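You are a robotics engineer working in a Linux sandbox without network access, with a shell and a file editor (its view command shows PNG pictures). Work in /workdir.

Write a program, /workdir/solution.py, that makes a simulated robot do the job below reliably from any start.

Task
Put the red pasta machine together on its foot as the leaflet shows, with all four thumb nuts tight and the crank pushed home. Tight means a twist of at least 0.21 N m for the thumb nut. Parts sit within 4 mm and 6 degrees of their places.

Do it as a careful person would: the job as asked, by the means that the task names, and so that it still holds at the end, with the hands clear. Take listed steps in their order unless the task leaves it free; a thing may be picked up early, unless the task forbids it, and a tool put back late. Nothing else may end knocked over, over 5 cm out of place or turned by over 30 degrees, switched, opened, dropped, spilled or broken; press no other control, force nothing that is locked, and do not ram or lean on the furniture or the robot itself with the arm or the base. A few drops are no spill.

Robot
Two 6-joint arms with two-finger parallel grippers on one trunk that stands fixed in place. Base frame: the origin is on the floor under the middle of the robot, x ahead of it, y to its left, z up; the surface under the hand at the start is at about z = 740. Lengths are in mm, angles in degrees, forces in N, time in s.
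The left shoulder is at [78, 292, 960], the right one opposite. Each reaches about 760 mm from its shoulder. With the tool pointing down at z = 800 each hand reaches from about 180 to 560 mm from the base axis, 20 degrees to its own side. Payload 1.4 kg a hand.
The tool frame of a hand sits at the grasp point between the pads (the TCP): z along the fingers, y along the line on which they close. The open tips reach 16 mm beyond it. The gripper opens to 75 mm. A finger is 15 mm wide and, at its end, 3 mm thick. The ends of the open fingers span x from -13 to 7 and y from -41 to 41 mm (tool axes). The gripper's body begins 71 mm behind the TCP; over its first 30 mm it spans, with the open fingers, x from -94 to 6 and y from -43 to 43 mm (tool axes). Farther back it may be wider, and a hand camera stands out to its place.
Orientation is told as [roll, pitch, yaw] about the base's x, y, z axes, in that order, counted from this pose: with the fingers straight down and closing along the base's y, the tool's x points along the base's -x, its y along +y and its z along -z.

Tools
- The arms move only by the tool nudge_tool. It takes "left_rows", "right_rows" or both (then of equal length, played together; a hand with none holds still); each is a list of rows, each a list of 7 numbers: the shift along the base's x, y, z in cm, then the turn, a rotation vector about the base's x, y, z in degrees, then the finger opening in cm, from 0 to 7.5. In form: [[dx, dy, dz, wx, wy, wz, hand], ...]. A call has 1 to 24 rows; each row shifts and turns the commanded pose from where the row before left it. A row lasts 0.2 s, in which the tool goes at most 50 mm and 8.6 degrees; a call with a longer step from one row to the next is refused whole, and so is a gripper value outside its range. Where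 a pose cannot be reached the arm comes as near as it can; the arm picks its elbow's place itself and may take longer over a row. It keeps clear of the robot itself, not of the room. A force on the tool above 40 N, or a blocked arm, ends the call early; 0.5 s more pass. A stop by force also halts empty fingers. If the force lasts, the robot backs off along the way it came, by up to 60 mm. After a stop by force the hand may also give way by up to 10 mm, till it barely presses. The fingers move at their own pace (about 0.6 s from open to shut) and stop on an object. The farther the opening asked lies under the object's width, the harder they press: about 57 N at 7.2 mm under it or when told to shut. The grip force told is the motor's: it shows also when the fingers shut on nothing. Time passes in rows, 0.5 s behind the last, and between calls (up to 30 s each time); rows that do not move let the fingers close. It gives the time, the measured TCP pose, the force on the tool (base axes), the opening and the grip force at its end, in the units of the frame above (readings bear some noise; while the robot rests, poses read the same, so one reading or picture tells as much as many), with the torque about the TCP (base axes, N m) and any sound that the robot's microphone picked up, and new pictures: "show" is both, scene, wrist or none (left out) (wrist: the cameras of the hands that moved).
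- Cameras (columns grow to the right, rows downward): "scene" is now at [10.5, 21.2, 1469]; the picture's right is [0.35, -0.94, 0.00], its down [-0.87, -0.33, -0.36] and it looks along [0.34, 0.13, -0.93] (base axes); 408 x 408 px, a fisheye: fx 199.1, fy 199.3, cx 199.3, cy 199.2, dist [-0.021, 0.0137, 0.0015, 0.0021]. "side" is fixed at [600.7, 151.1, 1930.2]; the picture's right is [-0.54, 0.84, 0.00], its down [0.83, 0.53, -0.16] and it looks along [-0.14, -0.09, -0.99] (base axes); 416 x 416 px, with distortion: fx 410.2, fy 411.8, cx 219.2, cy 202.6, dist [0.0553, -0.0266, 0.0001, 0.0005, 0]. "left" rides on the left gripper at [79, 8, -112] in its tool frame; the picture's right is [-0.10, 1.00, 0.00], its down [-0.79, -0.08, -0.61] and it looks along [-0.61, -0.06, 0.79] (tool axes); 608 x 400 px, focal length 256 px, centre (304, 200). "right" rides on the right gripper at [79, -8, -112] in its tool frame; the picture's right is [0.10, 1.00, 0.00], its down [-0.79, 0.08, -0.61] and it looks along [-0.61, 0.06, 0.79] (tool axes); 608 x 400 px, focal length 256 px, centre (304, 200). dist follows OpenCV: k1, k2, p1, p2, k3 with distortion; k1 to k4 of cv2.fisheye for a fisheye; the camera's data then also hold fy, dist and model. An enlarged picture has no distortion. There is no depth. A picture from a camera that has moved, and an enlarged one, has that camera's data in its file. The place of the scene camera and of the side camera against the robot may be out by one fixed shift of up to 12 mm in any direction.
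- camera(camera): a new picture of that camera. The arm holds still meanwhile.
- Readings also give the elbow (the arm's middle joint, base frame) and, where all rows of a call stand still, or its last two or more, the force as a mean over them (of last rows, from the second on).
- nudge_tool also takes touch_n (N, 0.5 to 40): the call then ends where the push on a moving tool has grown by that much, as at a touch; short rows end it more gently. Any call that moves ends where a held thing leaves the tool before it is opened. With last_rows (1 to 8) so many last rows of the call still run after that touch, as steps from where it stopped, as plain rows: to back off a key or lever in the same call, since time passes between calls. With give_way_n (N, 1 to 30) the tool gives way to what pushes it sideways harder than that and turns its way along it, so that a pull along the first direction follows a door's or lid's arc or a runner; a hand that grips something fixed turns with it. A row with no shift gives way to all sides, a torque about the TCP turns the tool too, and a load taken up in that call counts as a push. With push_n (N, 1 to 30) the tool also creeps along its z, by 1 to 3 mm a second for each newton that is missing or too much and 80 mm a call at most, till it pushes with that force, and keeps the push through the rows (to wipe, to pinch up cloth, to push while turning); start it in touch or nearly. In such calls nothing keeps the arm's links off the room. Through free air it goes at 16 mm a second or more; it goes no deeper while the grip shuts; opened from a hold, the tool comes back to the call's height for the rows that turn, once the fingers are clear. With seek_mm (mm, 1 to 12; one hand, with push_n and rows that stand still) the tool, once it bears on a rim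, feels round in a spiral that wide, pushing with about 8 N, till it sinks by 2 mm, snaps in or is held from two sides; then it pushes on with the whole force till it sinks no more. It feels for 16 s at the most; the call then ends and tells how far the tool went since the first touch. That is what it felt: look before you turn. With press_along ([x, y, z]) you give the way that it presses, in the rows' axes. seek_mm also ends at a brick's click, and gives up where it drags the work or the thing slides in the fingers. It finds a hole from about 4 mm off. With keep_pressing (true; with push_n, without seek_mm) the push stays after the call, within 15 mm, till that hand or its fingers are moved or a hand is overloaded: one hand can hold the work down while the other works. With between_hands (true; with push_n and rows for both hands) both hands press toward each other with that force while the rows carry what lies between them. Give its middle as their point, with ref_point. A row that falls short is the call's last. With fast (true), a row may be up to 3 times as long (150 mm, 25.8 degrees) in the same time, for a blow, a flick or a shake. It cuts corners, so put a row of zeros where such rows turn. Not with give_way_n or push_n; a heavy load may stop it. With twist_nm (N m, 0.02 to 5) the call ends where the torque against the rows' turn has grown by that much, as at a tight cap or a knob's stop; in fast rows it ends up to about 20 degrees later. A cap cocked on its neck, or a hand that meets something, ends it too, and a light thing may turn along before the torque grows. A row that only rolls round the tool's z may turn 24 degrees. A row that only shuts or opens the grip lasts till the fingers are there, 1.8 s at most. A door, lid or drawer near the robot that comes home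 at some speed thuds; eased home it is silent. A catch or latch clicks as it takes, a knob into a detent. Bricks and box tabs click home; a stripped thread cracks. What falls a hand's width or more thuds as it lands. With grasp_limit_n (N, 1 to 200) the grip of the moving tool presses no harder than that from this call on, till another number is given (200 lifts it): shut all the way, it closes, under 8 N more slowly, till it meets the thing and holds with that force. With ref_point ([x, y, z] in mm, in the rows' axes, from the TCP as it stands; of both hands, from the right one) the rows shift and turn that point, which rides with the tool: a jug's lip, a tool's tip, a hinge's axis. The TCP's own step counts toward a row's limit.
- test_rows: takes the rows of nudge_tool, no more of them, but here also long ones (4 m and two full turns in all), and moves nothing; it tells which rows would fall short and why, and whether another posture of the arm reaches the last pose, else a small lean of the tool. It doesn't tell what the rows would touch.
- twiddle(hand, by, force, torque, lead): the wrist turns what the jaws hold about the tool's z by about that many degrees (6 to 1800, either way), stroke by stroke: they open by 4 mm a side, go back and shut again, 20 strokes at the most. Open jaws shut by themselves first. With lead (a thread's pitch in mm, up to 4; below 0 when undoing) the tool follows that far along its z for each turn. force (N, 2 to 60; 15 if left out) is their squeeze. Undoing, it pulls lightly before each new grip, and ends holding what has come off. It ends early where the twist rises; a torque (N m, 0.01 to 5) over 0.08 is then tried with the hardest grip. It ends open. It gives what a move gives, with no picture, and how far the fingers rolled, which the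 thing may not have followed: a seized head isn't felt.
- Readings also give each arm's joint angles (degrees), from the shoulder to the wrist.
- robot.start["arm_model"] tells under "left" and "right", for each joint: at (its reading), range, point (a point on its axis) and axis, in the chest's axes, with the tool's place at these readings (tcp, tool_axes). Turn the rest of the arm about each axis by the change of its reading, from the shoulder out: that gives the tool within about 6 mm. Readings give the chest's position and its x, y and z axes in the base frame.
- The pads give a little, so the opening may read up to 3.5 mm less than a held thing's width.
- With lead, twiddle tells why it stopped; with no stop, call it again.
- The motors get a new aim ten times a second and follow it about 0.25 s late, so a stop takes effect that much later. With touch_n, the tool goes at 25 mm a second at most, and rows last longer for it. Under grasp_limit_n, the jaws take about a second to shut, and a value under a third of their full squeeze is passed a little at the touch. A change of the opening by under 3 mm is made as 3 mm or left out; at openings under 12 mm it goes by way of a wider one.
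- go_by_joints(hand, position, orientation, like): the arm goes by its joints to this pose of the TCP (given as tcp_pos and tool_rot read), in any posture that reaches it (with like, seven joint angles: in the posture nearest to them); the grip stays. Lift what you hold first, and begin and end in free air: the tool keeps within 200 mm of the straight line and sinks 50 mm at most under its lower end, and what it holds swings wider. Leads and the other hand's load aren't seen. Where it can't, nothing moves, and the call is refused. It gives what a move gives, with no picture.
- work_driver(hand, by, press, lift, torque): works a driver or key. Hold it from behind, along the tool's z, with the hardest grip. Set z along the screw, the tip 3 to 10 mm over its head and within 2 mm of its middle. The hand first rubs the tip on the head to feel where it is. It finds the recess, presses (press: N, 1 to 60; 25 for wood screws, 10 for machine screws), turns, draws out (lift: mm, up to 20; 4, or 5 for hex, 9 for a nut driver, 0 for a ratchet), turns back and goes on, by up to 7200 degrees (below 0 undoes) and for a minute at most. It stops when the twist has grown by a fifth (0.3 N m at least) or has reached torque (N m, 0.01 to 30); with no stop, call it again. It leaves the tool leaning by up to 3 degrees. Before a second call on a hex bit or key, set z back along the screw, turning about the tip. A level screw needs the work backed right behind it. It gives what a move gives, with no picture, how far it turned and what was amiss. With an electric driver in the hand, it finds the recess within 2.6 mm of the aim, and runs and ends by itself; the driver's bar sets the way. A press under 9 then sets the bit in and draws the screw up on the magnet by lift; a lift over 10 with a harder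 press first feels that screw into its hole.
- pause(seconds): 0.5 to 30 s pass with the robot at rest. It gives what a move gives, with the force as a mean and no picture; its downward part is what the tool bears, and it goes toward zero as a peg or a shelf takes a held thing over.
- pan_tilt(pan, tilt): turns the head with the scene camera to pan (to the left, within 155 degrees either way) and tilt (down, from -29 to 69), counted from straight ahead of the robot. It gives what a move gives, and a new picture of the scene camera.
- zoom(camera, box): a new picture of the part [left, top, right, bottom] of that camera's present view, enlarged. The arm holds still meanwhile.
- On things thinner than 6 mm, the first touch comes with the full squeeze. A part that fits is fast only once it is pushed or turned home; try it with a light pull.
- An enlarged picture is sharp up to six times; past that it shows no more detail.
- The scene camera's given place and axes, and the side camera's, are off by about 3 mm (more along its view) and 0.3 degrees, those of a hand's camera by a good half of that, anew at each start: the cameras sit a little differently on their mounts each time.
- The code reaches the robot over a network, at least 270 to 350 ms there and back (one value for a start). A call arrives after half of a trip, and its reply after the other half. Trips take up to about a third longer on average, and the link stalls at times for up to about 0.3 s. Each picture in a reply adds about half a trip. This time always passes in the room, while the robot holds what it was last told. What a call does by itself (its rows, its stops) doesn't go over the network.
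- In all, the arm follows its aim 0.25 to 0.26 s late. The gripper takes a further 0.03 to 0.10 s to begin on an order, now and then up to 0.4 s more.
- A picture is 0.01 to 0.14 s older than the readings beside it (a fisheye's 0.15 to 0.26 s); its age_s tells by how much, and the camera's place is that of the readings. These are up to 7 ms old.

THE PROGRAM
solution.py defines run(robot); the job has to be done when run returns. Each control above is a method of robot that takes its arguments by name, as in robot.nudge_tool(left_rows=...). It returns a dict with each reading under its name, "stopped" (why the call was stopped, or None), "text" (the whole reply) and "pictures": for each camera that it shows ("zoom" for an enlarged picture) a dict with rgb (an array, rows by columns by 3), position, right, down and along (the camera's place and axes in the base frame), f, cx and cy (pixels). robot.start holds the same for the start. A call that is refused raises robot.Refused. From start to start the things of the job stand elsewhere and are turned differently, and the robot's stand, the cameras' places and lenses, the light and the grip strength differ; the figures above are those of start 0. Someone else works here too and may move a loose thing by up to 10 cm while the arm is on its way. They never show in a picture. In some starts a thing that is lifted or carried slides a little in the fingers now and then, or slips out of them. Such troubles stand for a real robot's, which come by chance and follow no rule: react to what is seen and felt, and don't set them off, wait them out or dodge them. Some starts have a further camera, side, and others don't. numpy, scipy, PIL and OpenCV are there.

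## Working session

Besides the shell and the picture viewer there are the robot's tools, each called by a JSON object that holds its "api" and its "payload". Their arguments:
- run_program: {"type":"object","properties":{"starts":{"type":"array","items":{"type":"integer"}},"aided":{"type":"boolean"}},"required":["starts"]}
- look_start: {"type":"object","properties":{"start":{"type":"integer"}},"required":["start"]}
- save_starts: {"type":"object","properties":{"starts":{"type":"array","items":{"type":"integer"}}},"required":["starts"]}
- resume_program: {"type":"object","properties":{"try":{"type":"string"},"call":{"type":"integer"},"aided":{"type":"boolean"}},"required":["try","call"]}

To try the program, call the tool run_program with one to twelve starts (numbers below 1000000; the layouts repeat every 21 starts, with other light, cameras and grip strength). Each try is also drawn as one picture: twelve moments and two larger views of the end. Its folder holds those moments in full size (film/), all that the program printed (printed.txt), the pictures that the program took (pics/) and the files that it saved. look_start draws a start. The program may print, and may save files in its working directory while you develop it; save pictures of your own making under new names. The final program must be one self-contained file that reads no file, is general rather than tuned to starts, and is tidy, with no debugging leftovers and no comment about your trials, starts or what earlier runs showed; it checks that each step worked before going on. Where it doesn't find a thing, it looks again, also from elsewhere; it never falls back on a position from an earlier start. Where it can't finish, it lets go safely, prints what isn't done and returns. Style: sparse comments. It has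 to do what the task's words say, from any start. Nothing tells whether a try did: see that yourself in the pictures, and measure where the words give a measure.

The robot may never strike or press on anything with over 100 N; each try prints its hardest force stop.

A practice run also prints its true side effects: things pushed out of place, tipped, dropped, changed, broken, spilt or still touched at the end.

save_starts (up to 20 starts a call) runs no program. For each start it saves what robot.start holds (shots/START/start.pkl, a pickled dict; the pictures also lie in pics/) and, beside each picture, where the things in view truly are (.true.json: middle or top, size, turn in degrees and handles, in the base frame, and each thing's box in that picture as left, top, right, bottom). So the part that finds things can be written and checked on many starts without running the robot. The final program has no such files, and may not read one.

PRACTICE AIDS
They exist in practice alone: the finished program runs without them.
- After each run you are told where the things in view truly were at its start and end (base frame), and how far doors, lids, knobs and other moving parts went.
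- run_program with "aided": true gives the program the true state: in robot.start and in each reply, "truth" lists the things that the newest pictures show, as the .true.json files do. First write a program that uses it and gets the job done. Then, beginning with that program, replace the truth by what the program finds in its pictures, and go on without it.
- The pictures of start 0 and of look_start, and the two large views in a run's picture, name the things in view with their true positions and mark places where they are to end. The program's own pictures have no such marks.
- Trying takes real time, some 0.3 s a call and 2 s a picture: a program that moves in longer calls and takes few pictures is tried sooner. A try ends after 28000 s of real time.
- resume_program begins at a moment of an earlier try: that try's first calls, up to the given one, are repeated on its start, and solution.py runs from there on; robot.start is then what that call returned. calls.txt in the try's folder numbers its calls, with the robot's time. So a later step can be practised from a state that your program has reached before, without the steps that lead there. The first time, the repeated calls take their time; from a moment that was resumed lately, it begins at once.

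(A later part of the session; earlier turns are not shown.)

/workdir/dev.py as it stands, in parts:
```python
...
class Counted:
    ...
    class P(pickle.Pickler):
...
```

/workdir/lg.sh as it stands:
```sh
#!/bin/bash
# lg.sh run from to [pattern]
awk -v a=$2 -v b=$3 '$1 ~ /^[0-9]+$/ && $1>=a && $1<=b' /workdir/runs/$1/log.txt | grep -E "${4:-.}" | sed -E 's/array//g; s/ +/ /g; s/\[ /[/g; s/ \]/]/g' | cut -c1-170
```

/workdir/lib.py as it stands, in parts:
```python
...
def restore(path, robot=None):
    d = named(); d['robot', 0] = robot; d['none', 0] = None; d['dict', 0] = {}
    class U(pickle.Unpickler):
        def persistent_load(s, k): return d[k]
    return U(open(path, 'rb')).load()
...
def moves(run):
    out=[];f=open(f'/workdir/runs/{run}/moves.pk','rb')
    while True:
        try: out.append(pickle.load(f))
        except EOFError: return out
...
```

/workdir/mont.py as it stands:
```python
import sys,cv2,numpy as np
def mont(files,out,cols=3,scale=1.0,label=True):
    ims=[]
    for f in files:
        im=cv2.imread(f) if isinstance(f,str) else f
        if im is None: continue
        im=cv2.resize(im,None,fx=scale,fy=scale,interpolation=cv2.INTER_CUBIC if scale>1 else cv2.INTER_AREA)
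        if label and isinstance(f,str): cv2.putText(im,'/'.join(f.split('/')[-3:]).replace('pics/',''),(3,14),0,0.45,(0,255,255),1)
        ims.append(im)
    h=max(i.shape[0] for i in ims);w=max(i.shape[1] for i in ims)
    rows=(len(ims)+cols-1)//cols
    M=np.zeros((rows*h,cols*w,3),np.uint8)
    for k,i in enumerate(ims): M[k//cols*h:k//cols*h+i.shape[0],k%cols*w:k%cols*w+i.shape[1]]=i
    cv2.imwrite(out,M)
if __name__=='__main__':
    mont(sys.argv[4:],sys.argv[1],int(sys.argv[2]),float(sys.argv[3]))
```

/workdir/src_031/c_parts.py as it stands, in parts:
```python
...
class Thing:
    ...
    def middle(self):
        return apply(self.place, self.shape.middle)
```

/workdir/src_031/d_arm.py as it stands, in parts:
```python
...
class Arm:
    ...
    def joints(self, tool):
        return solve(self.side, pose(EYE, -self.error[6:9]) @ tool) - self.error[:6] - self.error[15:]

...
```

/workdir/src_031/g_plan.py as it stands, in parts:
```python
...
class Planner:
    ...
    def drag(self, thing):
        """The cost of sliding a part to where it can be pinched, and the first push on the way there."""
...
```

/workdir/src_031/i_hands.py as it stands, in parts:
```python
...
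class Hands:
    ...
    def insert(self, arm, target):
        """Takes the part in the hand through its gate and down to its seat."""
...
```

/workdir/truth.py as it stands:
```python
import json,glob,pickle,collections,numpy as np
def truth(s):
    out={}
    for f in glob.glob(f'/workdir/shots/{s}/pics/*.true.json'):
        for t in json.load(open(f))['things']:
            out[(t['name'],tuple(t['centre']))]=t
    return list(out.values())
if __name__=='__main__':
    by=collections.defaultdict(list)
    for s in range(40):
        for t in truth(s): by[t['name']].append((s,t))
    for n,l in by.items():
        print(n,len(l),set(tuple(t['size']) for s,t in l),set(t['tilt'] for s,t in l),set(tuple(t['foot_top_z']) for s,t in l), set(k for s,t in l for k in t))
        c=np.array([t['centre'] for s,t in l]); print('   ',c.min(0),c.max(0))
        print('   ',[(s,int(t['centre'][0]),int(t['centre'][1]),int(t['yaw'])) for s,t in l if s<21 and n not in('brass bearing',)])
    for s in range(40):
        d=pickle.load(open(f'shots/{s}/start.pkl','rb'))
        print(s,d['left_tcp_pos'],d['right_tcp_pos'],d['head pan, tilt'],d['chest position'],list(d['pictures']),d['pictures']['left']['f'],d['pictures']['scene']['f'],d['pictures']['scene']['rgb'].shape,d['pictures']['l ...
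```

View /workdir/v/a.png

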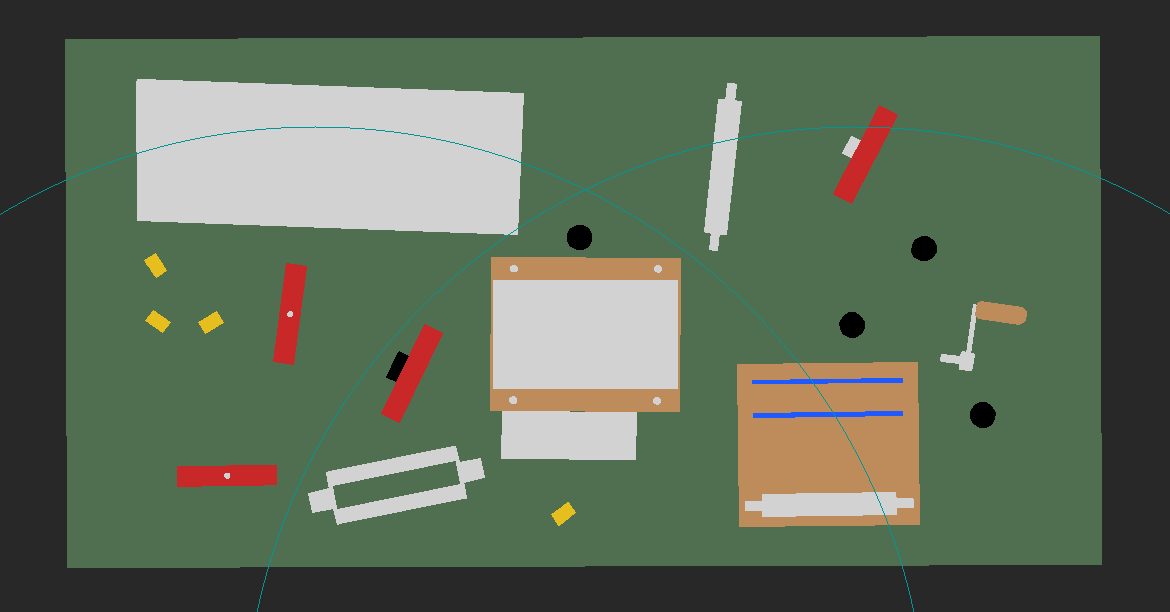

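```bash
cd /workdir; sed -n 130,345p src/d_arm.py; grep -l "drag nut" runs/*/log.txt | head -20; ls runs | grep -E "start(8|29|50|71)$"
```

```text
    def camera(self, q=None, error=None):
        error = self.error if error is None else error
        return self.links(q, error)[6] @ nudged(self.mount, error[9:15])

    def joints(self, tool):
        return solve(self.side, pose(EYE, -self.error[6:9]) @ tool) - self.error[:6] - self.error[15:]

    def jacobian(self, point, q=None):
        q = self.q if q is None else q
        return jacobian(self.side, q + self.error[:6], point - self.error[6:9])

    def note_joints(self, q):
        moved = np.abs(q - self.q)
        fade = np.r_[np.ones(15), np.exp(-moved.max() / 25) * np.ones(6)]
        noise = np.r_[np.zeros(15), 0.15 ** 2 * (1 - fade[15:] ** 2) + 0.1 ** 2 * np.minimum(moved / 0.5, 1) + 0.02 ** 2]
        self.error = self.error * fade
        self.error_cov = self.error_cov * np.outer(fade, fade) + np.diag(noise)
        self.q = q
        self.carry()

    def carry(self):
        if self.held:
            self.held.place = self.tool() @ self.in_hand

    def sensitivity(self, place_of, point):
        """How each part of the error moves a point that rides with place_of(error)."""
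        now = place_of(self.error)
        return lever(point - now[:3, 3]) @ np.array([offset(place_of(self.error + 0.01 * e), now) / 0.01 for e in np.eye(21)]).T

    def doubt(self, point):
        """The covariance of the camera's place, told at a point."""
        slope = self.sensitivity(lambda error: self.camera(error=error), point)
        return slope @ self.error_cov @ slope.T

    def learn(self, place_of, seen, point, information, floor=(0.3, 0.1)):
        """Takes in that place_of(error) was measured as seen; information holds for a twist about point."""
        information = np.linalg.solve(np.eye(6) + information * np.repeat(floor, 3) ** 2, information)
        prior = self.error
        for _ in range(3):
            slope, motion = self.sensitivity(place_of, point), seen @ inv(place_of(self.error))
            gain = self.error_cov @ slope.T @ np.linalg.solve(information @ slope @ self.error_cov @ slope.T + np.eye(6), information)
            self.error = prior + gain @ (twist_at(motion, point) + slope @ (self.error - prior))
        self.error_cov = self.error_cov - gain @ slope @ self.error_cov
        self.error_cov = (self.error_cov + self.error_cov.T) / 2
        self.carry()

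    def band(self, q):
        """How far a joint's aim has to lead before it moves."""
        links = chain(self.side, q)
        load = sum(w * norm((apply(links[k], at) - links[1][:3, 3])[:2]) for k, at, w in LINK_WEIGHTS) / 1000
        return np.array([0.45, 0.17 * (load + 0.3 * self.weight), 1.0, 1.3, 1.02, 0.97]) + self.extra_band

    def rest_aim(self, q, wrench=None, point=(0, 0, 0)):
        """The aim that holds the arm and its load at q, exerting a wrench (N, N m) at a point of the tool."""
        tool = chain(self.side, q)[6]
        lead = 0 if wrench is None else torques(self.side, q, apply(tool, point), wrench)
        if self.held:
            middle = apply(tool @ self.in_hand, self.held.shape.middle)
            lead = lead + torques(self.side, q, middle, np.r_[self.weight * UP, 0, 0, 0])
        return q + self.bias + lead / STIFFNESS

    def send(self, aims, openings=None, **options):
        """Plays joint aims, one a row, cut into rows that the robot takes."""
        rows, ends, last, pace = [], [], self.command, 3 if options.get('fast') else 1
        for i, aim in enumerate(aims):
            self.opening = float(np.clip(self.opening if openings is None else openings[i], 0, 75))
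            goal = chain(self.side, np.clip(aim, JOINT_LOW, JOINT_HIGH))[6]
            step = offset(goal, last)
            for left in range(int(max(norm(step[:3]) / 49, norm(step[3:]) / 8.4) / pace) + 1, 0, -1):
                row = (offset(goal, last) / left / ROW_UNITS).round(2) * (i == 0 or np.any(aim != aims[i - 1]))
                last = nudged(last, row * ROW_UNITS)
                rows.append([*map(float, row), round(self.opening / 10, 2)])
                ends.append(last)
        self.calls += 1
        self.parked = False
        for i in range(0, len(rows), 24):
            reply = self.robot.nudge_tool(**{self.name + '_rows': rows[i:i + 24]}, **options)
            self.take(reply, ends[i:i + 24][-1])
            if reply['stopped']:
                raise (Slipped if 'left the tool' in reply['stopped'] else Trouble)(reply['stopped'])
            if 'out of reach' in reply['text']:
                self.command = self.read_tool(reply)
                self.reset_command()
                raise Trouble('out of reach')

    def take(self, reply, command):
        tool = self.read_tool(reply)
        self.command, self.adrift = (tool, True) if reply['stopped'] else (command, self.adrift)
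        self.width, self.force = reply[self.name + '_gripper_width'], np.array(reply[self.name + '_contact_force'])
        self.torque = np.array(reply[self.name + '_wrist_torque'])
        self.note_joints(refined(self.side, np.delete(reply[self.name + '_joint angles'], 2), 0.04, tool))

    def reset_command(self):
        """Rows are relative, so their errors add up and a stop leaves the command unknown: an absolute move sets it anew."""
        q = np.clip(self.rest_aim(self.q), JOINT_LOW + 1, JOINT_HIGH - 1)
        tool, self.calls = chain(self.side, q)[6], 0
        angles = Rotation.from_matrix(tool[:3, :3] @ DOWN).as_euler('xyz', degrees=True)
        q0 = self.q  # DEBUG
        try:
            self.take(self.robot.go_by_joints(hand=self.name, position=tool[:3, 3].tolist(), orientation=angles.tolist(),
                                              like=np.insert(q, 2, 0).tolist()), tool)
            self.adrift = False
            log('   reset moved', self.q - q0)  # DEBUG
        except self.robot.Refused:
            pass

    def leads(self, path, least):
        """For each waypoint, the way that each joint is being driven: -1, 0 or 1."""
        reached, way, ways = self.q.copy(), np.zeros(6), []
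        for i, q in enumerate(path):
            ahead = path[min(i + 2, len(path) - 1)] - reached
            turning = (np.abs(ahead) > least) & (np.sign(ahead) == np.sign(q - reached))
            way = np.where(turning, np.sign(ahead), way)
            reached = np.where((q - reached) * way > 0, q, reached)
            ways.append(way)
        return np.array(ways)

    def follow(self, path, opening=None, free=True):
        """Runs through joint waypoints, one a row. In free air it learns from where the joints come to rest."""
        start, ways = self.q, self.leads(path, self.LEAST_STEP)
        aims = [self.rest_aim(q) + way * self.band(q) for q, way in zip(path, ways)]
        aims += aims[-1:] * 2 + [self.rest_aim(path[-1])]
        self.send(aims, None if opening is None else [opening] * len(aims))
        if free:
            short = np.clip(path[-1] - self.q, -1.2, 1.2)
            driven = (ways[-1] != 0) & ((np.abs(self.q - start) > 0.25) | (short * ways[-1] > 0.3))
            self.bias = np.clip(self.bias + 0.25 * short * driven, -1.2, 1.2)
            self.extra_band = np.clip(self.extra_band + 0.1 * short * ways[-1] * driven, -0.5, 1.2)

    def stride(self, legs, lead=0.0, **options):
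        """Runs briskly through legs of joint waypoints, each of which begins by setting the fingers."""
        path, openings = [self.q], [self.opening]
        for waypoints, opening in legs:
            path += [path[-1], *waypoints, waypoints[-1]]
            openings += [opening] * (len(waypoints) + 2)
        aims = [self.rest_aim(q) + way * self.band(q) for q, way in zip(path, self.leads(path, self.LEAST_STEP))]
        aims = aims[:-2] + [aims[-1] + lead] * 2 + [self.rest_aim(path[-1])]
        self.send(aims, openings + openings[-1:], fast=True, **options)

    def pressing(self, path, wrenches, point):
        """The aims for joint waypoints in contact. Small moves are left to the shoulder and to the wrenches."""
        shoulder = np.arange(6) == 1
        ways = self.leads(path, np.where(shoulder, 0.15, 0.8))
        ways *= shoulder | (np.abs(np.diff([self.q, *path], axis=0)) > 0.03)
        return [self.rest_aim(q, w, point) + way * self.band(q) for q, w, way in zip(path, wrenches, ways)]

    def press(self, path, wrenches, point):
        aims = self.pressing(path, wrenches, point)
        self.send(aims + aims[-1:] + [self.rest_aim(path[-1])])

    def pulse(self, step, free=True):
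        """Steps some joints a little, while their friction holds the others."""
        start, way = self.q, np.sign(step)
        rest = self.rest_aim(start + step)
        self.send([rest + way * self.band(start) + sum((way == w) * self.pulse_leads[w] for w in BOTH)] * 3 + [rest])
        short = np.clip(start + step - self.q, -1, 1) + 0.15 * way * (np.abs(self.q - start) < 0.05)
        log('     pulse', step, 'got', self.q - start)  # DEBUG
        for w in BOTH if free else ():
            self.pulse_leads[w] = np.clip(self.pulse_leads[w] + 0.75 * short * (way == w), -1.5, 1.5)

    def sinking(self, depth, point):
        """The step of the shoulder alone that lowers a point of the tool."""
        return (np.arange(6) == 1) * -depth / self.jacobian(apply(self.tool(), point))[2, 1]

    def dip(self, depth, point, push):
        """Makes such a step with the wrist braced by a push."""
        step = self.sinking(depth, point)
        braced = self.rest_aim(self.q + step, np.r_[-push * UP, 0, 0, 0], point)
        lead = np.sign(step) * self.band(self.q) + (step != 0) * self.pulse_leads[1]
        self.send([braced + lead] * 3 + [self.rest_aim(self.q + step)])

    def correction(self, goal, point, weights, later=()):
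        """The joint steps that best take the tool to a goal at a point, and the weighted miss without them.

        The joints named in later make their step afterwards, till the tool is there."""
        miss, slope = weights @ twist_at(goal @ inv(self.tool()), point), weights @ self.jacobian(point)
        noise, options = norm(slope, axis=0) * self.STEP_NOISE, []
        noise[list(later)] = 0
        for used in itertools.product(*[(True,) if j in later else (False, True) for j in range(6)]):
            used = np.array(used)
            part = slope * used
            step = np.linalg.solve(part.T @ part + np.diag(0.05 * noise ** 2 + 1e-6), part.T @ miss)
            options.append((np.hypot(norm(miss - part @ step), norm(noise[used] * np.hypot(1, step[used] / 2))), step * used))
        return min(options, key=lambda o: o[0])[1], options[0][0]

    def trim(self, goal, point, weights, pulses=3):
        for _ in range(pulses):
            step, miss = self.correction(goal, point, weights)
            if miss < 1 or not step.any():
                break
            self.pulse(step)

    def sweep(self, a, b, stride=40.0):
        """Joint waypoints from a to b, at most a stride apart at the tool."""
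        tools = chain(self.side, np.linspace(a, b, 9))[6]
        steps = np.array([offset(m, n) for m, n in zip(tools[1:], tools)])
        count = int(8 * max(norm(steps[:, :3], axis=1).max(), 5.5 * norm(steps[:, 3:], axis=1).max()) / stride) + 1
        return list(np.linspace(a, b, count + 1)[1:])

    def line(self, goal, stride=15.0):
        """Joint waypoints along the straight line to a tool pose."""
        start = self.tool()
        step = offset(goal, start)
        count = int(max(norm(step[:3]), 4 * norm(step[3:])) / stride) + 1
        path = self.joints(np.array([nudged(start, step * (i + 1) / count) for i in range(count)]))
        if slack(path[-1]) < -1:
            raise Trouble('out of reach')
        return list(path if np.isfinite(path).all() else np.linspace(self.q, path[-1], count + 1)[1:])

    def grip(self, opening, force=200):
        self.send([self.rest_aim(self.q)] * 2, [opening] * 2, grasp_limit_n=force)

    def gripper(self, tool=None, width=None):
        tool, width = self.tool() if tool is None else tool, self.width if width is None else width
        return [(FINGERS[s], tool @ pose(EYE, (0, s * width / 2, 0))) for s in BOTH] + [(RAIL, tool)]
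runs/020_start0/log.txt
runs/020_start16/log.txt
runs/020_start19/log.txt
runs/021_start21/log.txt
runs/021_start28/log.txt
runs/021_start37/log.txt
runs/022_start44/log.txt
runs/022_start49/log.txt
runs/022_start54/log.txt
runs/023_start70/log.txt
runs/024_start23/log.txt
runs/024_start33/log.txt
runs/025_start42/log.txt
runs/026_start28/log.txt
runs/026_start37/log.txt
runs/031_start68/log.txt
runs/031_start71/log.txt
runs/031_start72/log.txt
010_start8
026_start29
031_start71
```

```bash
cd /workdir; export OMP_NUM_THREADS=1 OPENBLAS_NUM_THREADS=1; grep -E "==|TROUBLE|hard" runs/026_start29/log.txt | cut -c1-200 | head; cat > t_l8.py <<'E'
from lib import *
for ck in ('0035','0045','0049'):
    job=restore(f'runs/031_start71/ck_{ck}.pk');b=job.bench;P=job.planner
    nut=[t for t in b.things if t.kind=='nut' and abs(t.middle()[1])<30][0]
    print(ck,nut.middle(),[a.error[:9] for a in job.arms])
    t=time.time();c,p=P.drag(nut);print(c,time.time()-t)
    if p: print(p.arm.name,p.tool,p.normal,p.width,p.shift,p.arm.joints(p.tool))
E
python t_l8.py; python - <<'E'
import sys; sys.path.insert(0,'/workdir')
from truth import truth
for s in range(21):
    T=truth(s)
    import json
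    print(s,[(t['name'][:8],[round(x) for x in t['centre'][:2]]) for t in T if t['centre'][0]>560 and abs(t['centre'][1])<200])
E
```

```text
  11    10 == bearing left from [556.38 124.81 755.  ] to [305.  25. 740.] cost 8.2 final 0 rough 0 gap 9 lean 36 36 slant [0. 0. 0.] pinch [ 6.5  0.  24. ] [-0. -1. -0.]
  35    86 == roller right from [ 693.74 -151.81  752.38] to [ 380.   -500.    752.44] cost 7.8 final 0 rough 0 gap 9 lean 45 45 slant [0. 0. 0.] pinch [0. 0. 0.] [1. 0. 0.]
  47   131 TROUBLE out of reach
  47   131 == roller right from [ 698.29 -146.5   753.36] to [ 380.   -500.    752.44] cost 11.7 final 0 rough 0 gap 9 lean 46 46 slant [0. 0. 0.] pinch [-0.44 16.12  2.07] [ 0.98 -0.    0.21]
  68   177 hard [('chute', array([398.,  20., 758.]), 99)]
  68   177 == drag chute left [398.2   20.08 757.84] [-28.98  -7.76   0.  ] cost 13.6
  79   227 hard []
0035 [615.8    5.94 748.5 ] [array([ 0.1 , -0.5 ,  0.84,  2.24,  1.39, -2.28,  2.52, -6.36,  0.93]), array([0., 0., 0., 0., 0., 0., 0., 0., 0.])]
103.99180794524139 11.130377292633057
right [[ -0.81   0.12   0.57 612.51]
 [  0.27   0.95   0.17  20.46]
 [ -0.52   0.29  -0.8  768.46]
 [  0.     0.     0.     1.  ]] [-0.   -0.89 -0.45] 0 [ -0. -30.   0.] [29.6  74.67 39.52 29.57 97.62 39.59]
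0045 [615.8    5.94 748.5 ] [array([ 0.1 , -0.5 ,  0.84,  2.24,  1.39, -2.28,  2.52, -6.36,  0.93]), array([ -0.29,  -2.12,   1.46,  -3.07,  -0.18,   0.85, -17.07,   6.3 ,  -1.75])]
231.4665844617809 13.939417839050293
left [[ -0.81   0.12   0.57 612.51]
 [  0.13   0.99  -0.02  23.2 ]
 [ -0.57   0.06  -0.82 767.88]
 [  0.     0.     0.     1.  ]] [-0.   -0.97 -0.22] 0 [ -0. -15.   0.] [ 28.96  73.81  39.87  31.55 103.54  18.96]
0049 [615.8    5.94 748.5 ] [array([-0.01,  0.63, -0.28,  2.16,  1.27, -2.44, -2.11, -4.06,  2.43]), array([ -0.29,  -2.12,   1.46,  -3.07,  -0.18,   0.85, -17.07,   6.3 ,  -1.75])]
inf 8.592479228973389
0 [('crank si', [599, -124]), ('thumb nu', [632, 75])]
1 [('crank si', [673, -126])]
2 [('brass be', [594, 95])]
3 [('thumb nu', [647, -50])]
4 [('scraper', [588, -173]), ('yoke', [561, 145])]
5 [('dial sid', [720, -44]), ('scraper', [746, -167]), ('brass be', [585, 117])]
6 [('scraper', [700, -177])]
7 [('scraper', [644, -127]), ('thumb nu', [743, -43])]
8 [('steel ro', [699, -153]), ('thumb nu', [622, 6])]
9 [('scraper', [642, -153])]
10 [('dough ch', [674, -149])]
11 [('crank si', [597, -156])]
12 [('scraper', [709, -140]), ('brass be', [604, 193]), ('thumb nu', [704, 20])]
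13 [('scraper', [641, -64])]
14 [('dial sid', [592, 88])]
15 [('crank si', [734, -20]), ('thumb nu', [660, -105])]
16 [('dial sid', [661, 52]), ('crank si', [750, -93]), ('thumb nu', [616, -33])]
17 [('dial sid', [716, 2]), ('scraper', [688, -73]), ('brass be', [562, 143])]
18 [('dial sid', [568, 171]), ('crank si', [737, -163]), ('scraper', [736, 0]), ('thumb nu', [631, -152])]
19 []
20 [('crank si', [625, 14]), ('scraper', [645, -82])]
```

```bash
cd /workdir; export OMP_NUM_THREADS=1 OPENBLAS_NUM_THREADS=1; cat t_nut.py; grep -nE "dipped to|nut at|first stroke|stud \[|height|TROUBLE|nut \[" runs/031_start72/log.txt | sed -E 's/array//g; s/ +/ /g' | awk -F: '{print $2}' | grep -A200 -m1 "stud" | cut -c1-130 | head -90
```

```text
import glob,re
num=lambda s:[float(x) for x in re.findall(r'-?\d+\.?\d*',s)]
for f in sorted(glob.glob('runs/02[0-9]_*/log.txt')+glob.glob('runs/03*/log.txt')):
    L=open(f).read().split('\n');cur=[];dips=[];wait=False
    for l in L:
        if 'dipped to' in l: v=num(l.split('dipped to')[1]);dips.append('%.1f'%v[2])
        elif 'nut at' in l: v=num(l.split('nut at')[1]);cur.append('(%s|%.1f,%.1f z%.1f)'%(' '.join(dips),v[0],v[1],v[2]));dips=[]
        elif 'first stroke' in l: wait=True;st=l.split()[-1]
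        elif wait and 'thud' in l: cur.append('THUD')
        elif wait and re.search(r' nut \[',l):
            v=num(l.split(' nut [')[1]);print(f[5:16],st,len(cur),' '.join(cur[-3:]),'=> z%.1f q%.2f'%(v[2],v[6]));cur=[];wait=False
 447 888 stud [-0.15 -0.37 -0. -0. -0. -0. ] q 0.84 n 123
 450 894 dipped to [-0.75 -1.15 7.4 0.36 0.85 -0.04] [1.3 0.3 0.9]
 451 894 nut at [-0.59 -0.89 7.52 0.7 0.84 -0.17]
 451 894 first stroke 112
 460 914 nut [ 0.24 0.27 5.69 -0.76 0.17 -1.65] q 0.47 n 411
 460 914 height 8.98
 463 921 TROUBLE missed the nut
 467 926 nut [0.64 0.18 2.32 0.56 0.26 0.62] q 0.42 n 416
 469 930 height 8.98
 472 936 TROUBLE missed the nut
 476 941 nut [0.9 0.07 2.25 0.31 0.84 0.68] q 0.45 n 414
 477 944 height 8.98
 480 949 TROUBLE the nut is gone
 506 990 stud [-0.02 -0.44 -0.01 -0. -0. -0. ] q 0.83 n 125
 509 996 dipped to [-0.37 0.19 7.83 -0.32 0.55 0. ] [-3.8 0.3 -1.1]
 510 996 nut at [-0.14 -0.08 8. -0.26 0.5 -0.14]
 510 996 first stroke 112
 519 1016 nut [ 0.91 0.15 5.65 -1.13 0.37 7.58] q 0.46 n 411
 519 1016 height 9.86
 522 1022 TROUBLE missed the nut
 526 1027 nut [ 0.43 -0.02 6.15 -0.01 0.13 10.75] q 0.44 n 414
 527 1030 height 9.86
 530 1035 TROUBLE missed the nut
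 534 1040 nut [ 0.89 0.14 7.4 -0.06 0.5 8.37] q 0.48 n 414
 535 1043 height 9.86
 538 1048 TROUBLE the nut is gone
 623 1156 stud [-0.09 -0.23 -0. -0. -0. -0. ] q 0.83 n 128
 626 1162 dipped to [-0.13 -0.08 8.3 -0.51 0.34 0.05] [0.5 0. 1.3]
 627 1163 dipped to [ 0.11 -0.38 8.18 -0.51 0.35 -0.01] [-3.6 0.2 -0.5]
 628 1163 nut at [-0.53 -1.65 9.27 -0.37 -0.03 0.44]
 635 1175 dipped to [-0.56 0.32 8.46 0.02 -0.13 -0. ] [1.6 0.8 1.1]
 636 1176 dipped to [-0.55 0.35 8.19 0.06 -0.07 0.01] [-3.3 0.7 -1.2]
 637 1176 nut at [-0.46 0.11 8.66 0.02 -0.1 -0.19]
 640 1182 dipped to [-0.72 0.42 8.31 0.15 0.15 0.05] [2. 0.6 1.7]
 641 1184 dipped to [-0.55 0.74 5.8 0.14 0.27 0.27] [-2.5 0.2 -0.3]
 642 1184 nut at [-0.08 0.56 5.6 -0.26 -0.33 -0.48]
 642 1184 first stroke 136
 651 1205 nut [-0.14 0.45 5.39 0.15 -0.02 -2.01] q 0.86 n 409
 652 1208 height 5.67
 653 1215 height 5.35
 654 1222 height 5.02
 656 1229 nut [ 1.01 0.13 4.66 0.08 0.29 -1.24] q 0.86 n 414
 656 1229 height 4.67
 657 1237 height 4.35
 658 1244 height 4.02
 660 1251 nut [ 1.02 0.21 3.69 0.22 0.04 -5.69] q 0.85 n 413
 660 1251 height 3.69
 661 1259 height 3.37
 662 1266 height 3.04
 664 1273 nut [0.73 0.3 2.61 0.43 0.35 3.26] q 0.82 n 417
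 664 1273 height 2.64
 665 1281 height 2.32
 666 1288 height 1.99
 668 1295 nut [0.9 0.03 1.57 0.17 0.26 0.81] q 0.87 n 414
 669 1297 height 1.60
 670 1304 height 1.27
 671 1312 height 0.95
 673 1319 nut [ 1.01 0.34 0.47 -0.52 0.26 -2.44] q 0.84 n 414
 673 1319 height 0.52
 674 1327 height 0.19
 688 1348 nut [ 1.04 0.11 0.25 0.14 0.27 -1.73] q 0.87 n 412
 688 1348 height 0.17
 721 1412 stud [ 0.92 0.32 0.04 -0. 0. 0. ] q 0.77 n 104
 727 1421 dipped to [-0.59 1.23 5.97 -1.2 -0.7 -0.04] [ 2.1 -0.4 0.9]
 728 1421 nut at [-0.06 -0.21 5.99 -0.62 -0.36 0.26]
 728 1421 first stroke 72
 737 1442 nut [ 0.13 -0.24 5.75 -0.82 0.56 -2.33] q 0.89 n 415
 737 1442 height 6.52
 738 1450 height 6.27
 739 1457 height 6.01
 741 1464 nut [ 0.01 0.59 5.28 -0.31 0.27 -0.77] q 0.90 n 304
 743 1468 height 5.42
 744 1475 height 5.17
 745 1482 height 4.91
 747 1490 nut [ 0.12 0.79 4.53 -0.26 0.16 0.86] q 0.89 n 296
 747 1490 height 4.57
 748 1498 height 4.31
 749 1504 height 4.06
 751 1512 nut [ 0.07 0.82 3.72 -0.36 0.21 1.17] q 0.89 n 298
 751 1512 height 3.75
 752 1519 height 3.49
 753 1526 height 3.24
 755 1534 nut [-0.01 0.82 3.05 -0.34 0.19 2.19] q 0.89 n 299
 756 1536 height 3.03
 757 1543 height 2.78
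 758 1550 height 2.52
 760 1557 nut [ 0.21 0.71 2.22 -0.42 0. 2.3 ] q 0.89 n 297
 760 1557 height 2.23
 761 1565 height 1.98
 762 1572 height 1.72
```

```bash
cd /workdir; export OMP_NUM_THREADS=1 OPENBLAS_NUM_THREADS=1; python t_nut.py | cut -c1-170; sed -n 258,270p src/i_hands.py
```

```text
020_start19 72 4 (9.0 9.3|0.1,0.5 z9.3) (9.6 9.3|-2.5,-1.1 z9.6) (12.3 6.0|-0.7,-0.6 z6.5) => z-0.3 q0.83
021_start28 80 1 (10.0 8.4|0.1,-0.1 z8.5) => z-0.5 q0.82
021_start28 48 5 (9.6 9.6|-1.4,0.5 z10.4) (9.8 9.8|-1.0,-0.4 z10.5) (5.7|0.7,-0.2 z7.1) => z-2.0 q0.30
021_start30 112 1 (6.5|0.4,0.4 z7.0) => z1.0 q0.82
021_start30 64 1 (5.5|-0.3,-1.0 z6.3) => z0.0 q0.85
021_start41 80 21 (9.2 9.0|0.5,0.3 z9.3) (9.9 9.7|1.2,0.8 z10.3) (8.8 6.5|0.0,-0.7 z6.0) => z0.2 q0.86
021_start41 80 4 (10.2 10.2|1.0,0.0 z10.8) (9.8 9.6|-1.6,-0.0 z9.2) (5.7|-1.9,-0.2 z7.2) => z-0.5 q0.85
021_start41 112 1 (5.4|0.1,0.3 z5.8) => z-0.6 q0.87
022_start43 72 1 (6.0|-0.0,0.1 z5.8) => z5.9 q0.88
022_start44 104 1 (5.9|0.0,0.2 z5.9) => z5.9 q0.89
022_start44 160 1 (5.9|-0.2,-0.5 z7.1) => z7.0 q0.86
022_start54 80 3 (5.4|2.1,0.6 z11.5) (10.2 8.9|-1.8,-1.6 z9.6) (6.2|-0.1,-0.4 z6.0) => z5.8 q0.90
022_start54 136 4 (9.2 9.1|0.1,-0.5 z9.3) (9.2 9.1|-0.2,-2.1 z9.3) (6.0|0.0,1.6 z5.9) => z5.8 q0.86
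023_start64 72 1 (5.4|0.1,0.8 z5.7) => z5.8 q0.80
023_start64 56 2 (9.4 9.3|-2.2,-1.4 z9.7) (9.0 6.0|-0.3,-1.2 z6.4) => z5.6 q0.89
023_start70 80 1 (6.0|-0.0,0.3 z6.0) => z5.5 q0.86
024_start23 112 1 (5.9|0.2,0.2 z5.7) => z5.8 q0.87
024_start23 64 1 (9.2 8.0|1.2,1.2 z8.4) => z5.7 q0.86
024_start23 152 1 (6.1|-1.0,-1.8 z7.0) => z5.5 q0.87
024_start23 136 2 (9.1 9.1|0.3,-0.8 z8.9) (6.2|0.0,1.0 z5.7) => z5.3 q0.87
024_start27 120 2 (8.7 8.5|-1.9,-0.7 z9.2) (5.1|0.6,0.3 z7.5) => z6.0 q0.88
024_start27 64 1 (6.7|-2.3,0.3 z7.2) => z6.1 q0.87
024_start27 144 3 (8.5 8.3|-0.1,-0.3 z8.7) (8.7 8.4|0.0,-1.2 z8.6) (5.2|0.2,1.4 z5.3) => z5.9 q0.87
024_start27 128 1 (6.1|0.2,-0.4 z6.2) => z6.5 q0.86
024_start33 40 3 (8.8 8.6|-0.2,0.3 z8.9) (8.4 8.1|-1.2,-0.8 z9.0) (5.0|1.5,0.1 z5.6) => z5.1 q0.82
024_start33 104 3 (12.0 11.8 11.4|0.5,-1.7 z11.1) (9.6 9.6|-2.2,0.1 z10.1) (6.2|-1.5,-1.7 z7.5) => z5.6 q0.87
024_start33 152 1 (6.2|0.3,-0.2 z6.3) => z6.2 q0.87
024_start33 160 2 (10.2 10.1|-0.7,-0.1 z11.4) (10.3 7.5|1.0,0.2 z8.4) => z6.0 q0.86
025_start31 120 1 (6.2|0.1,0.7 z5.9) => z5.7 q0.87
025_start31 80 1 (6.9|-1.4,-0.3 z6.9) => z5.9 q0.90
025_start31 152 1 (8.1 5.1|0.2,-0.2 z5.8) => z5.5 q0.87
025_start31 104 1 (5.3|0.2,0.4 z6.1) => z6.2 q0.85
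025_start42 72 4 (8.7 5.9|-7.0,-0.7 z11.0) (10.0 10.0|0.4,-1.0 z10.4) (9.1 6.6|-2.0,0.0 z7.1) => z6.5 q0.90
025_start42 128 1 (6.1|0.4,0.4 z5.7) => z6.3 q0.89
025_start42 136 1 (6.0|0.2,-0.3 z6.1) => z5.8 q0.86
025_start42 40 1 (6.2|-0.1,0.1 z6.6) => z6.7 q0.86
031_start67 88 3 (17.4 6.8|1.5,-0.3 z9.4) (11.3 11.7 10.3|-0.4,-1.1 z9.1) (|0.2,0.9 z6.8) => z5.2 q0.88
031_start67 80 1 (6.5|-0.7,-0.2 z7.0) => z5.9 q0.88
031_start67 160 1 (5.6|0.1,0.2 z6.1) => z5.9 q0.87
031_start67 160 1 (6.0|-0.8,-0.8 z6.0) => z6.0 q0.81
031_start68 96 1 (5.6|0.1,0.5 z5.3) => z5.9 q0.87
031_start68 72 3 (9.7 9.1|-0.7,-0.0 z9.9) (9.9 9.7|0.6,-0.5 z10.7) (6.8|-1.2,-0.2 z7.1) => z6.1 q0.88
031_start68 152 1 (5.9|0.0,-0.4 z6.2) => z5.8 q0.87
031_start68 96 1 (7.7|0.0,0.6 z7.9) => z5.8 q0.86
031_start71 80 5 (8.9 9.0|-4.1,-0.0 z9.0) (8.4 8.3|-2.8,-5.7 z11.6) (5.7|0.5,-0.6 z5.9) => z4.9 q0.86
031_start71 88 1 (7.0|-1.0,-0.3 z7.1) => z5.9 q0.88
031_start71 136 1 (6.8|1.1,1.6 z5.0) => z6.1 q0.83
031_start72 112 2 (7.4|-0.6,-0.9 z7.5) THUD => z5.7 q0.47
031_start72 112 2 (7.8|-0.1,-0.1 z8.0) THUD => z5.7 q0.46
031_start72 136 3 (8.3 8.2|-0.5,-1.6 z9.3) (8.5 8.2|-0.5,0.1 z8.7) (8.3 5.8|-0.1,0.6 z5.6) => z5.4 q0.86
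031_start72 72 1 (6.0|-0.1,-0.2 z6.0) => z5.8 q0.89
031_start72 152 1 (6.1|-0.1,0.7 z5.8) => z5.5 q0.85
                arm.pulse(step)
            if pulses < 2:
                break
        if arm.held.kind in ROUND:
            target.adopt(arm.held.place, ROUND[arm.held.kind])

    def depth(self, arm, target):
        """How far the part still is from its target."""
        return (arm.held.place[:3, 3] - target.place[:3, 3]) @ target.way

    def stir(self, arm, target, depth, push, sways, oval=(1, 1), plumb=False):
        """Presses the part toward a depth, while a sideways force of the given sizes goes round an oval."""
        now = self.depth(arm, target)
```

```bash
cd /workdir; export OMP_NUM_THREADS=1 OPENBLAS_NUM_THREADS=1; cat dev.py; ./lg.sh 031_start72 444 460; ./lg.sh 031_start72 506 519;  python - <<'E'
from lib import *
M=moves('031_start72');print(M[0].keys() if isinstance(M[0],dict) else [type(x) for x in M[0]])
E
```

```text
# ---- development harness (not part of the final program)
import os, pickle, time, traceback, json
np.set_printoptions(precision=2, suppress=True, linewidth=220)
LOG = open('log.txt', 'w')
CLOCK = {'t': 0.0, 'n': 0, 'pic': 0}
def log(*a): print('%4d %5.0f' % (CLOCK['n'], CLOCK['t']), *a, file=LOG, flush=True)
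def lean(T): return round(angle(T[:3, 2], -UP))
class Done(Exception): pass
class Counted:
    def __init__(self, robot): self._r, self.start, self.Refused = robot, robot.start, robot.Refused
    def __getattr__(self, name):
        def call(**k):
            cpu = time.process_time() - CLOCK.get('cpu', time.process_time()); CLOCK['sum'] = CLOCK.get('sum', 0) + cpu
            if cpu > 1.5: log('      cpu %.1f' % cpu)
            try: r = getattr(self._r, name)(**k)
            except self.Refused as e: log('REFUSED', name, e); raise
            finally: CLOCK['cpu'] = time.process_time()
            if CLOCK['t'] - CLOCK.setdefault('t0', CLOCK['t']) > SETUP.get('secs', 1e9): raise Done()
            CLOCK['n'] += 1; CLOCK['t'] = r.get('time_s', CLOCK['t'])
            odd = [l for l in r['text'].split('\n') if l.split(':')[0] not in KEYS and 'joints allow' not in l and 'mean force' not in l and 'truth' not in l and 'stops so far' not in l] if name != 'zoom' else []
            if r.get('stopped') or (odd and name not in ('pan_tilt',)): log('  TEXT', r.get('stopped'), odd)
            if r.get('truth'):
                CLOCK['truth'] = r['truth']['things'] if isinstance(r['truth'], dict) else r['truth']
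                with open('truth.pk', 'ab') as f: pickle.dump((CLOCK['n'], CLOCK['truth']), f)
            return r
        return call
KEYS = {h + '_' + k for h in SIDES for k in ('tcp_pos', 'tool_rot', 'contact_force', 'wrist_torque', 'gripper_width', 'grip_force', 'joint angles', 'elbow')} | {'time_s', 'chest position', 'chest axes', 'head pan, tilt', ''}
def overlay(view, tag, sets, screens):
    os.makedirs('n', exist_ok=True); im = view.rgb[:, :, ::-1].copy()
    for bodies, col in sets:
        for p in view.edges(bodies, screens)[1]: cv2.circle(im, tuple((p * 8).astype(int)), 6, col, -1, cv2.LINE_AA, 3)
    CLOCK['pic'] += 1; cv2.putText(im, '%d %s' % (CLOCK['n'], tag), (3, 14), 0, 0.5, (0, 255, 255), 1); cv2.imwrite('n/%04d_%s.jpg' % (CLOCK['n'], tag), im)
def dump(view, tag, **k):
    os.makedirs('n', exist_ok=True)
    save('n/%04d_%s.pk' % (CLOCK['n'], tag), dict(jpg=cv2.imencode('.png', view.rgb)[1] if False else None, f=view.f, centre=view.centre, place=view.place, **k))
def note(self, view, tag, fit, bodies, screens):
    log('    ', tag, fit.twist, 'q %.2f n %d' % (fit.quality, fit.count))
    overlay(view, tag, [([(s, fit.motion @ p) for s, p in bodies], (255, 255, 0))], screens)
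    dump(view, tag, bodies=bodies, screens=screens, motion=fit.motion)
def note_sighting(self, view, thing, seen, screens):
    log('     spot', [(offset(s.place, thing.place), 'agree %.2f q %.2f shown %.2f' % (s.agreement, s.quality, s.shown)) for s in seen[:1]])
    overlay(view, 'spot', [([(thing.shape, s.place)], (255, 255, 0)) for s in seen[:1]] or [([thing.body()], (0, 0, 255))], screens)
    dump(view, 'spot', bodies=[thing.body()], screens=screens, motion=seen[0].place @ inv(thing.place) if seen else np.eye(4))
Eyes.note, Eyes.note_sighting = note, note_sighting
def note_look(self, arm):
    if SETUP.get('looks'):
        overlay(self.look(arm, apply(arm.tool(), [(0, -20, 16), (0, 20, 16), (-30, 0, 30)]), 12), 'look', [([t.body() for t in self.bench.things if t.kind == 'scraper'], (255, 255, 0))], arm.gripper())
Eyes.note_look = note_look
_send = Arm.send
def send(self, aims, *a, **k):
    q0 = self.q
    try: return _send(self, aims, *a, **k)
    finally:
        import inspect; fr = inspect.currentframe().f_back
        with open('moves.pk', 'ab') as f: pickle.dump(dict(n=CLOCK['n'], side=self.side, q0=q0, aims=np.array(aims), q=self.q, by=fr.f_code.co_name, free=fr.f_locals.get('free'), held=self.held.kind if self.held else None, in_hand=self.in_hand, force=self.force, error=self.error, torque=getattr(self, 'torque', None)), f)
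Arm.send = send
def named():
    d = {('shape', k): v for k, v in SHAPES.items()}; d.update({('finger', k): v for k, v in FINGERS.items()}); d['rail', 0] = RAIL
    d.update({('class', k): v for k, v in globals().items() if isinstance(v, type) and v.__module__ == Job.__module__}); return d
def save(path, what):
    ids = {id(v): k for k, v in named().items()}
    class P(pickle.Pickler):
        def persistent_id(s, o): return ('robot', 0) if isinstance(o, Counted) else ('none', 0) if isinstance(o, Sighting) else ('dict', 0) if isinstance(o, dict) and any(isinstance(v, Grasps) for v in o.values()) else ids.get(id(o))
    with open(path, 'wb') as f: P(f).dump(what)
def restore(path, robot=None):
    d = named(); d['robot', 0] = robot; d['none', 0] = None; d['dict', 0] = {}
    class U(pickle.Unpickler):
        def persistent_load(s, k): return d[k]
    return U(open(path, 'rb')).load()
def checkpoint(self):
    save('ck_%04d.pk' % CLOCK['n'], self); log('CHECKPOINT', len(self.to_do)); print(CLOCK['n'], CLOCK['t'], file=open('cks.txt', 'a'))
    if len(self.to_do) <= SETUP.get('until', -1): raise Done()
Job.checkpoint = checkpoint
START = int(os.getcwd().split('start')[-1].split('_')[0])
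def slots(*kinds): return [s for step in STEPS for s in step if s[0] in kinds]
SETUP = json.load(open('/workdir/setup.json')) if os.path.exists('/workdir/setup.json') else {}
def run(robot):
    robot = Counted(robot); t0 = time.time()
    try:
        if robot.start['time_s'] > 0:
            import glob
            found = [l.split() + [f] for f in sorted(glob.glob('/workdir/runs/*_start%d/cks.txt' % START)) for l in open(f)]
            n, t, f = min(found[::-1], key=lambda c: abs(float(c[1]) - robot.start['time_s']))
            CLOCK['n'] = int(n); CLOCK['t'] = robot.start['time_s']; log('from', f, n, t)
            job = restore(f.replace('cks.txt', 'ck_%04d.pk' % int(n)), robot); job.__dict__.setdefault('placed', None); job.__dict__.setdefault('unfound', []); job.bench.__dict__.setdefault('phantoms', []); [a.__dict__.setdefault('adrift', False) for a in job.arms]; job.troubles = 0
            job.eyes.arms = job.arms
            if not hasattr(job.eyes, 'whole'): job.eyes.whole = robot.pan_tilt(pan=0, tilt=55)['pictures']['scene']
            for t in job.bench.things: t.__dict__.setdefault('upset', False); t.__dict__.setdefault('evidence', np.zeros((2, 2)))
            for a in job.arms: log('resumed', a.name, solve(a.side, a.read_tool(robot.start)) - a.q)
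        else:
            job = Job(robot); job.begin()
        (globals()[SETUP['call_fn']] if SETUP.get('call_fn') else Job.work)(job)
        job.finish(); log('FINISHED')
    except Done: log('DONE')
    except Exception: log(traceback.format_exc()); print(traceback.format_exc().split('\n')[-2][:100])
    try: job.checkpoint()
    except Exception: pass
    print('left', len(job.to_do), 'calls', CLOCK['n'], 'sim', round(CLOCK['t']), 'real', round(time.time() - t0), 'cpu', round(CLOCK.get('sum', 0)))
def true_of(name, near):
    ts = [t for t in CLOCK.get('truth') or [] if name in t['name']] if isinstance(CLOCK.get('truth'), list) else []
    t = min(ts, key=lambda t: norm(np.array(t['centre']) - near), default=None)
    return t and {k: t[k] for k in ('centre', 'yaw', 'tilt') if k in t}
 444 886 travel right 14 rows; miss [-0.08 -0.13 -0.1 -0.03 -0.28 -0.18] [0.65 0.11 1.81] bias [-0.05 -0.39 -0.02 -0.22 -0.07 -0.02]
 445 886 anchor [-0.73 0.97 -0.16 0.14 0.14 0.32] q 0.73 n 3684
 445 886 load [0.61 1.48 -0.96 -0.1 0.15 -0.09] q 0.87 n 222
 447 888 anchor [-0.56 -0.78 0.65 -0.38 0.22 0.21] q 0.63 n 4251
 447 888 stud [-0.15 -0.37 -0. -0. -0. -0.] q 0.84 n 123
 448 888 anchor [0.15 -0.33 0.33 -0.21 -0.02 0.14] q 0.65 n 3104
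 448 888 load [-0.37 -0.9 0.71 0.19 -0.09 0.14] q 0.84 n 667
 448 888 aim [0.04 0.38 8.16 0.76 0.06 0.17] miss 1.5
 449 892 pulse [0. 0. 0. 0. 0. -1.21] got [-0.02 0.03 0.01 0. -0.03 -1.06]
 449 892 aim [0.75 -0.18 7.89 0.53 -0.31 1.11] miss 0.6
 450 894 dipped to [-0.75 -1.15 7.4 0.36 0.85 -0.04] [1.3 0.3 0.9]
 451 894 anchor [0.05 -0.57 -0.44 -0.37 -0.09 0.18] q 0.58 n 2332
 451 894 load [0.09 0.2 -0.07 0.12 -0.12 -0.05] q 0.82 n 752
 451 894 nut at [-0.59 -0.89 7.52 0.7 0.84 -0.17]
 451 894 first stroke 112
 453 900 TEXT None ['heard: thud']
 454 903 CHECKPOINT 6
 454 903 == screw right lean 36 range 138
 455 904 reset moved [0.01 0. -0. -0. -0. 0.]
 457 911 travel right 24 rows; miss [-0.1 0.5 -0.46 0.28 -0.03 -0.13] [0.25 -0.77 -2.17] bias [-0.03 -0.49 0.07 -0.27 -0.02 0.05]
 458 911 anchor [-1.26 1.25 -0.75 -0.26 0.1 0.43] q 0.75 n 2774
 460 914 anchor [-0.72 1. 1.52 0.68 0.31 0.38] q 0.68 n 3727
 460 914 nut [0.24 0.27 5.69 -0.76 0.17 -1.65] q 0.47 n 411
 460 914 height 8.98
 506 990 anchor [-0.89 -1.94 0.93 -0.36 0.27 -0.09] q 0.60 n 4108
 506 990 stud [-0.02 -0.44 -0.01 -0. -0. -0.] q 0.83 n 125
 507 990 anchor [0.15 -0.36 -0.26 -0.25 -0.16 0.28] q 0.66 n 3075
 507 990 load [-0.55 -1.26 0.8 -0.05 -0.17 0.15] q 0.85 n 678
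 507 990 aim [-0.29 1.39 8.49 0.35 0.04 0.06] miss 2.4
 508 994 pulse [0. 0. 0. 0. 0.16 -1.58] got [0.06 0. -0.06 0.03 0.17 -1.47]
 508 994 aim [0.89 0.77 8.72 -0.17 -0.62 1.37] miss 0.7
 509 996 dipped to [-0.37 0.19 7.83 -0.32 0.55 0.] [-3.8 0.3 -1.1]
 510 996 anchor [-0.22 -0.08 -0.28 -0.2 -0.06 0.14] q 0.63 n 2478
 510 996 load [-0.06 -0.14 0.1 0.01 -0.02 -0.18] q 0.85 n 758
 510 996 nut at [-0.14 -0.08 8. -0.26 0.5 -0.14]
 510 996 first stroke 112
 513 1005 TEXT None ['heard: thud']
 513 1005 CHECKPOINT 6
 513 1005 == screw right lean 36 range 138
 514 1006 reset moved [-0.02 0.02 -0.08 0.03 -0.01 -0.02]
 516 1013 travel right 24 rows; miss [0. -0.27 -0.18 0.4 -0.25 -0.19] [-0.93 0.6 3.22] bias [0.04 -0.26 -0.2 -0.09 0.06 0.03]
 517 1013 anchor [-0.52 0.27 -0.68 -0.1 0.01 0.26] q 0.76 n 2702
 519 1016 anchor [-0.85 1.13 1.9 0.64 0.21 0.25] q 0.68 n 3689
 519 1016 nut [0.91 0.15 5.65 -1.13 0.37 7.58] q 0.46 n 411
 519 1016 height 9.86
dict_keys(['n', 'side', 'q0', 'aims', 'q', 'by', 'free', 'held', 'in_hand', 'force', 'error', 'torque'])
```

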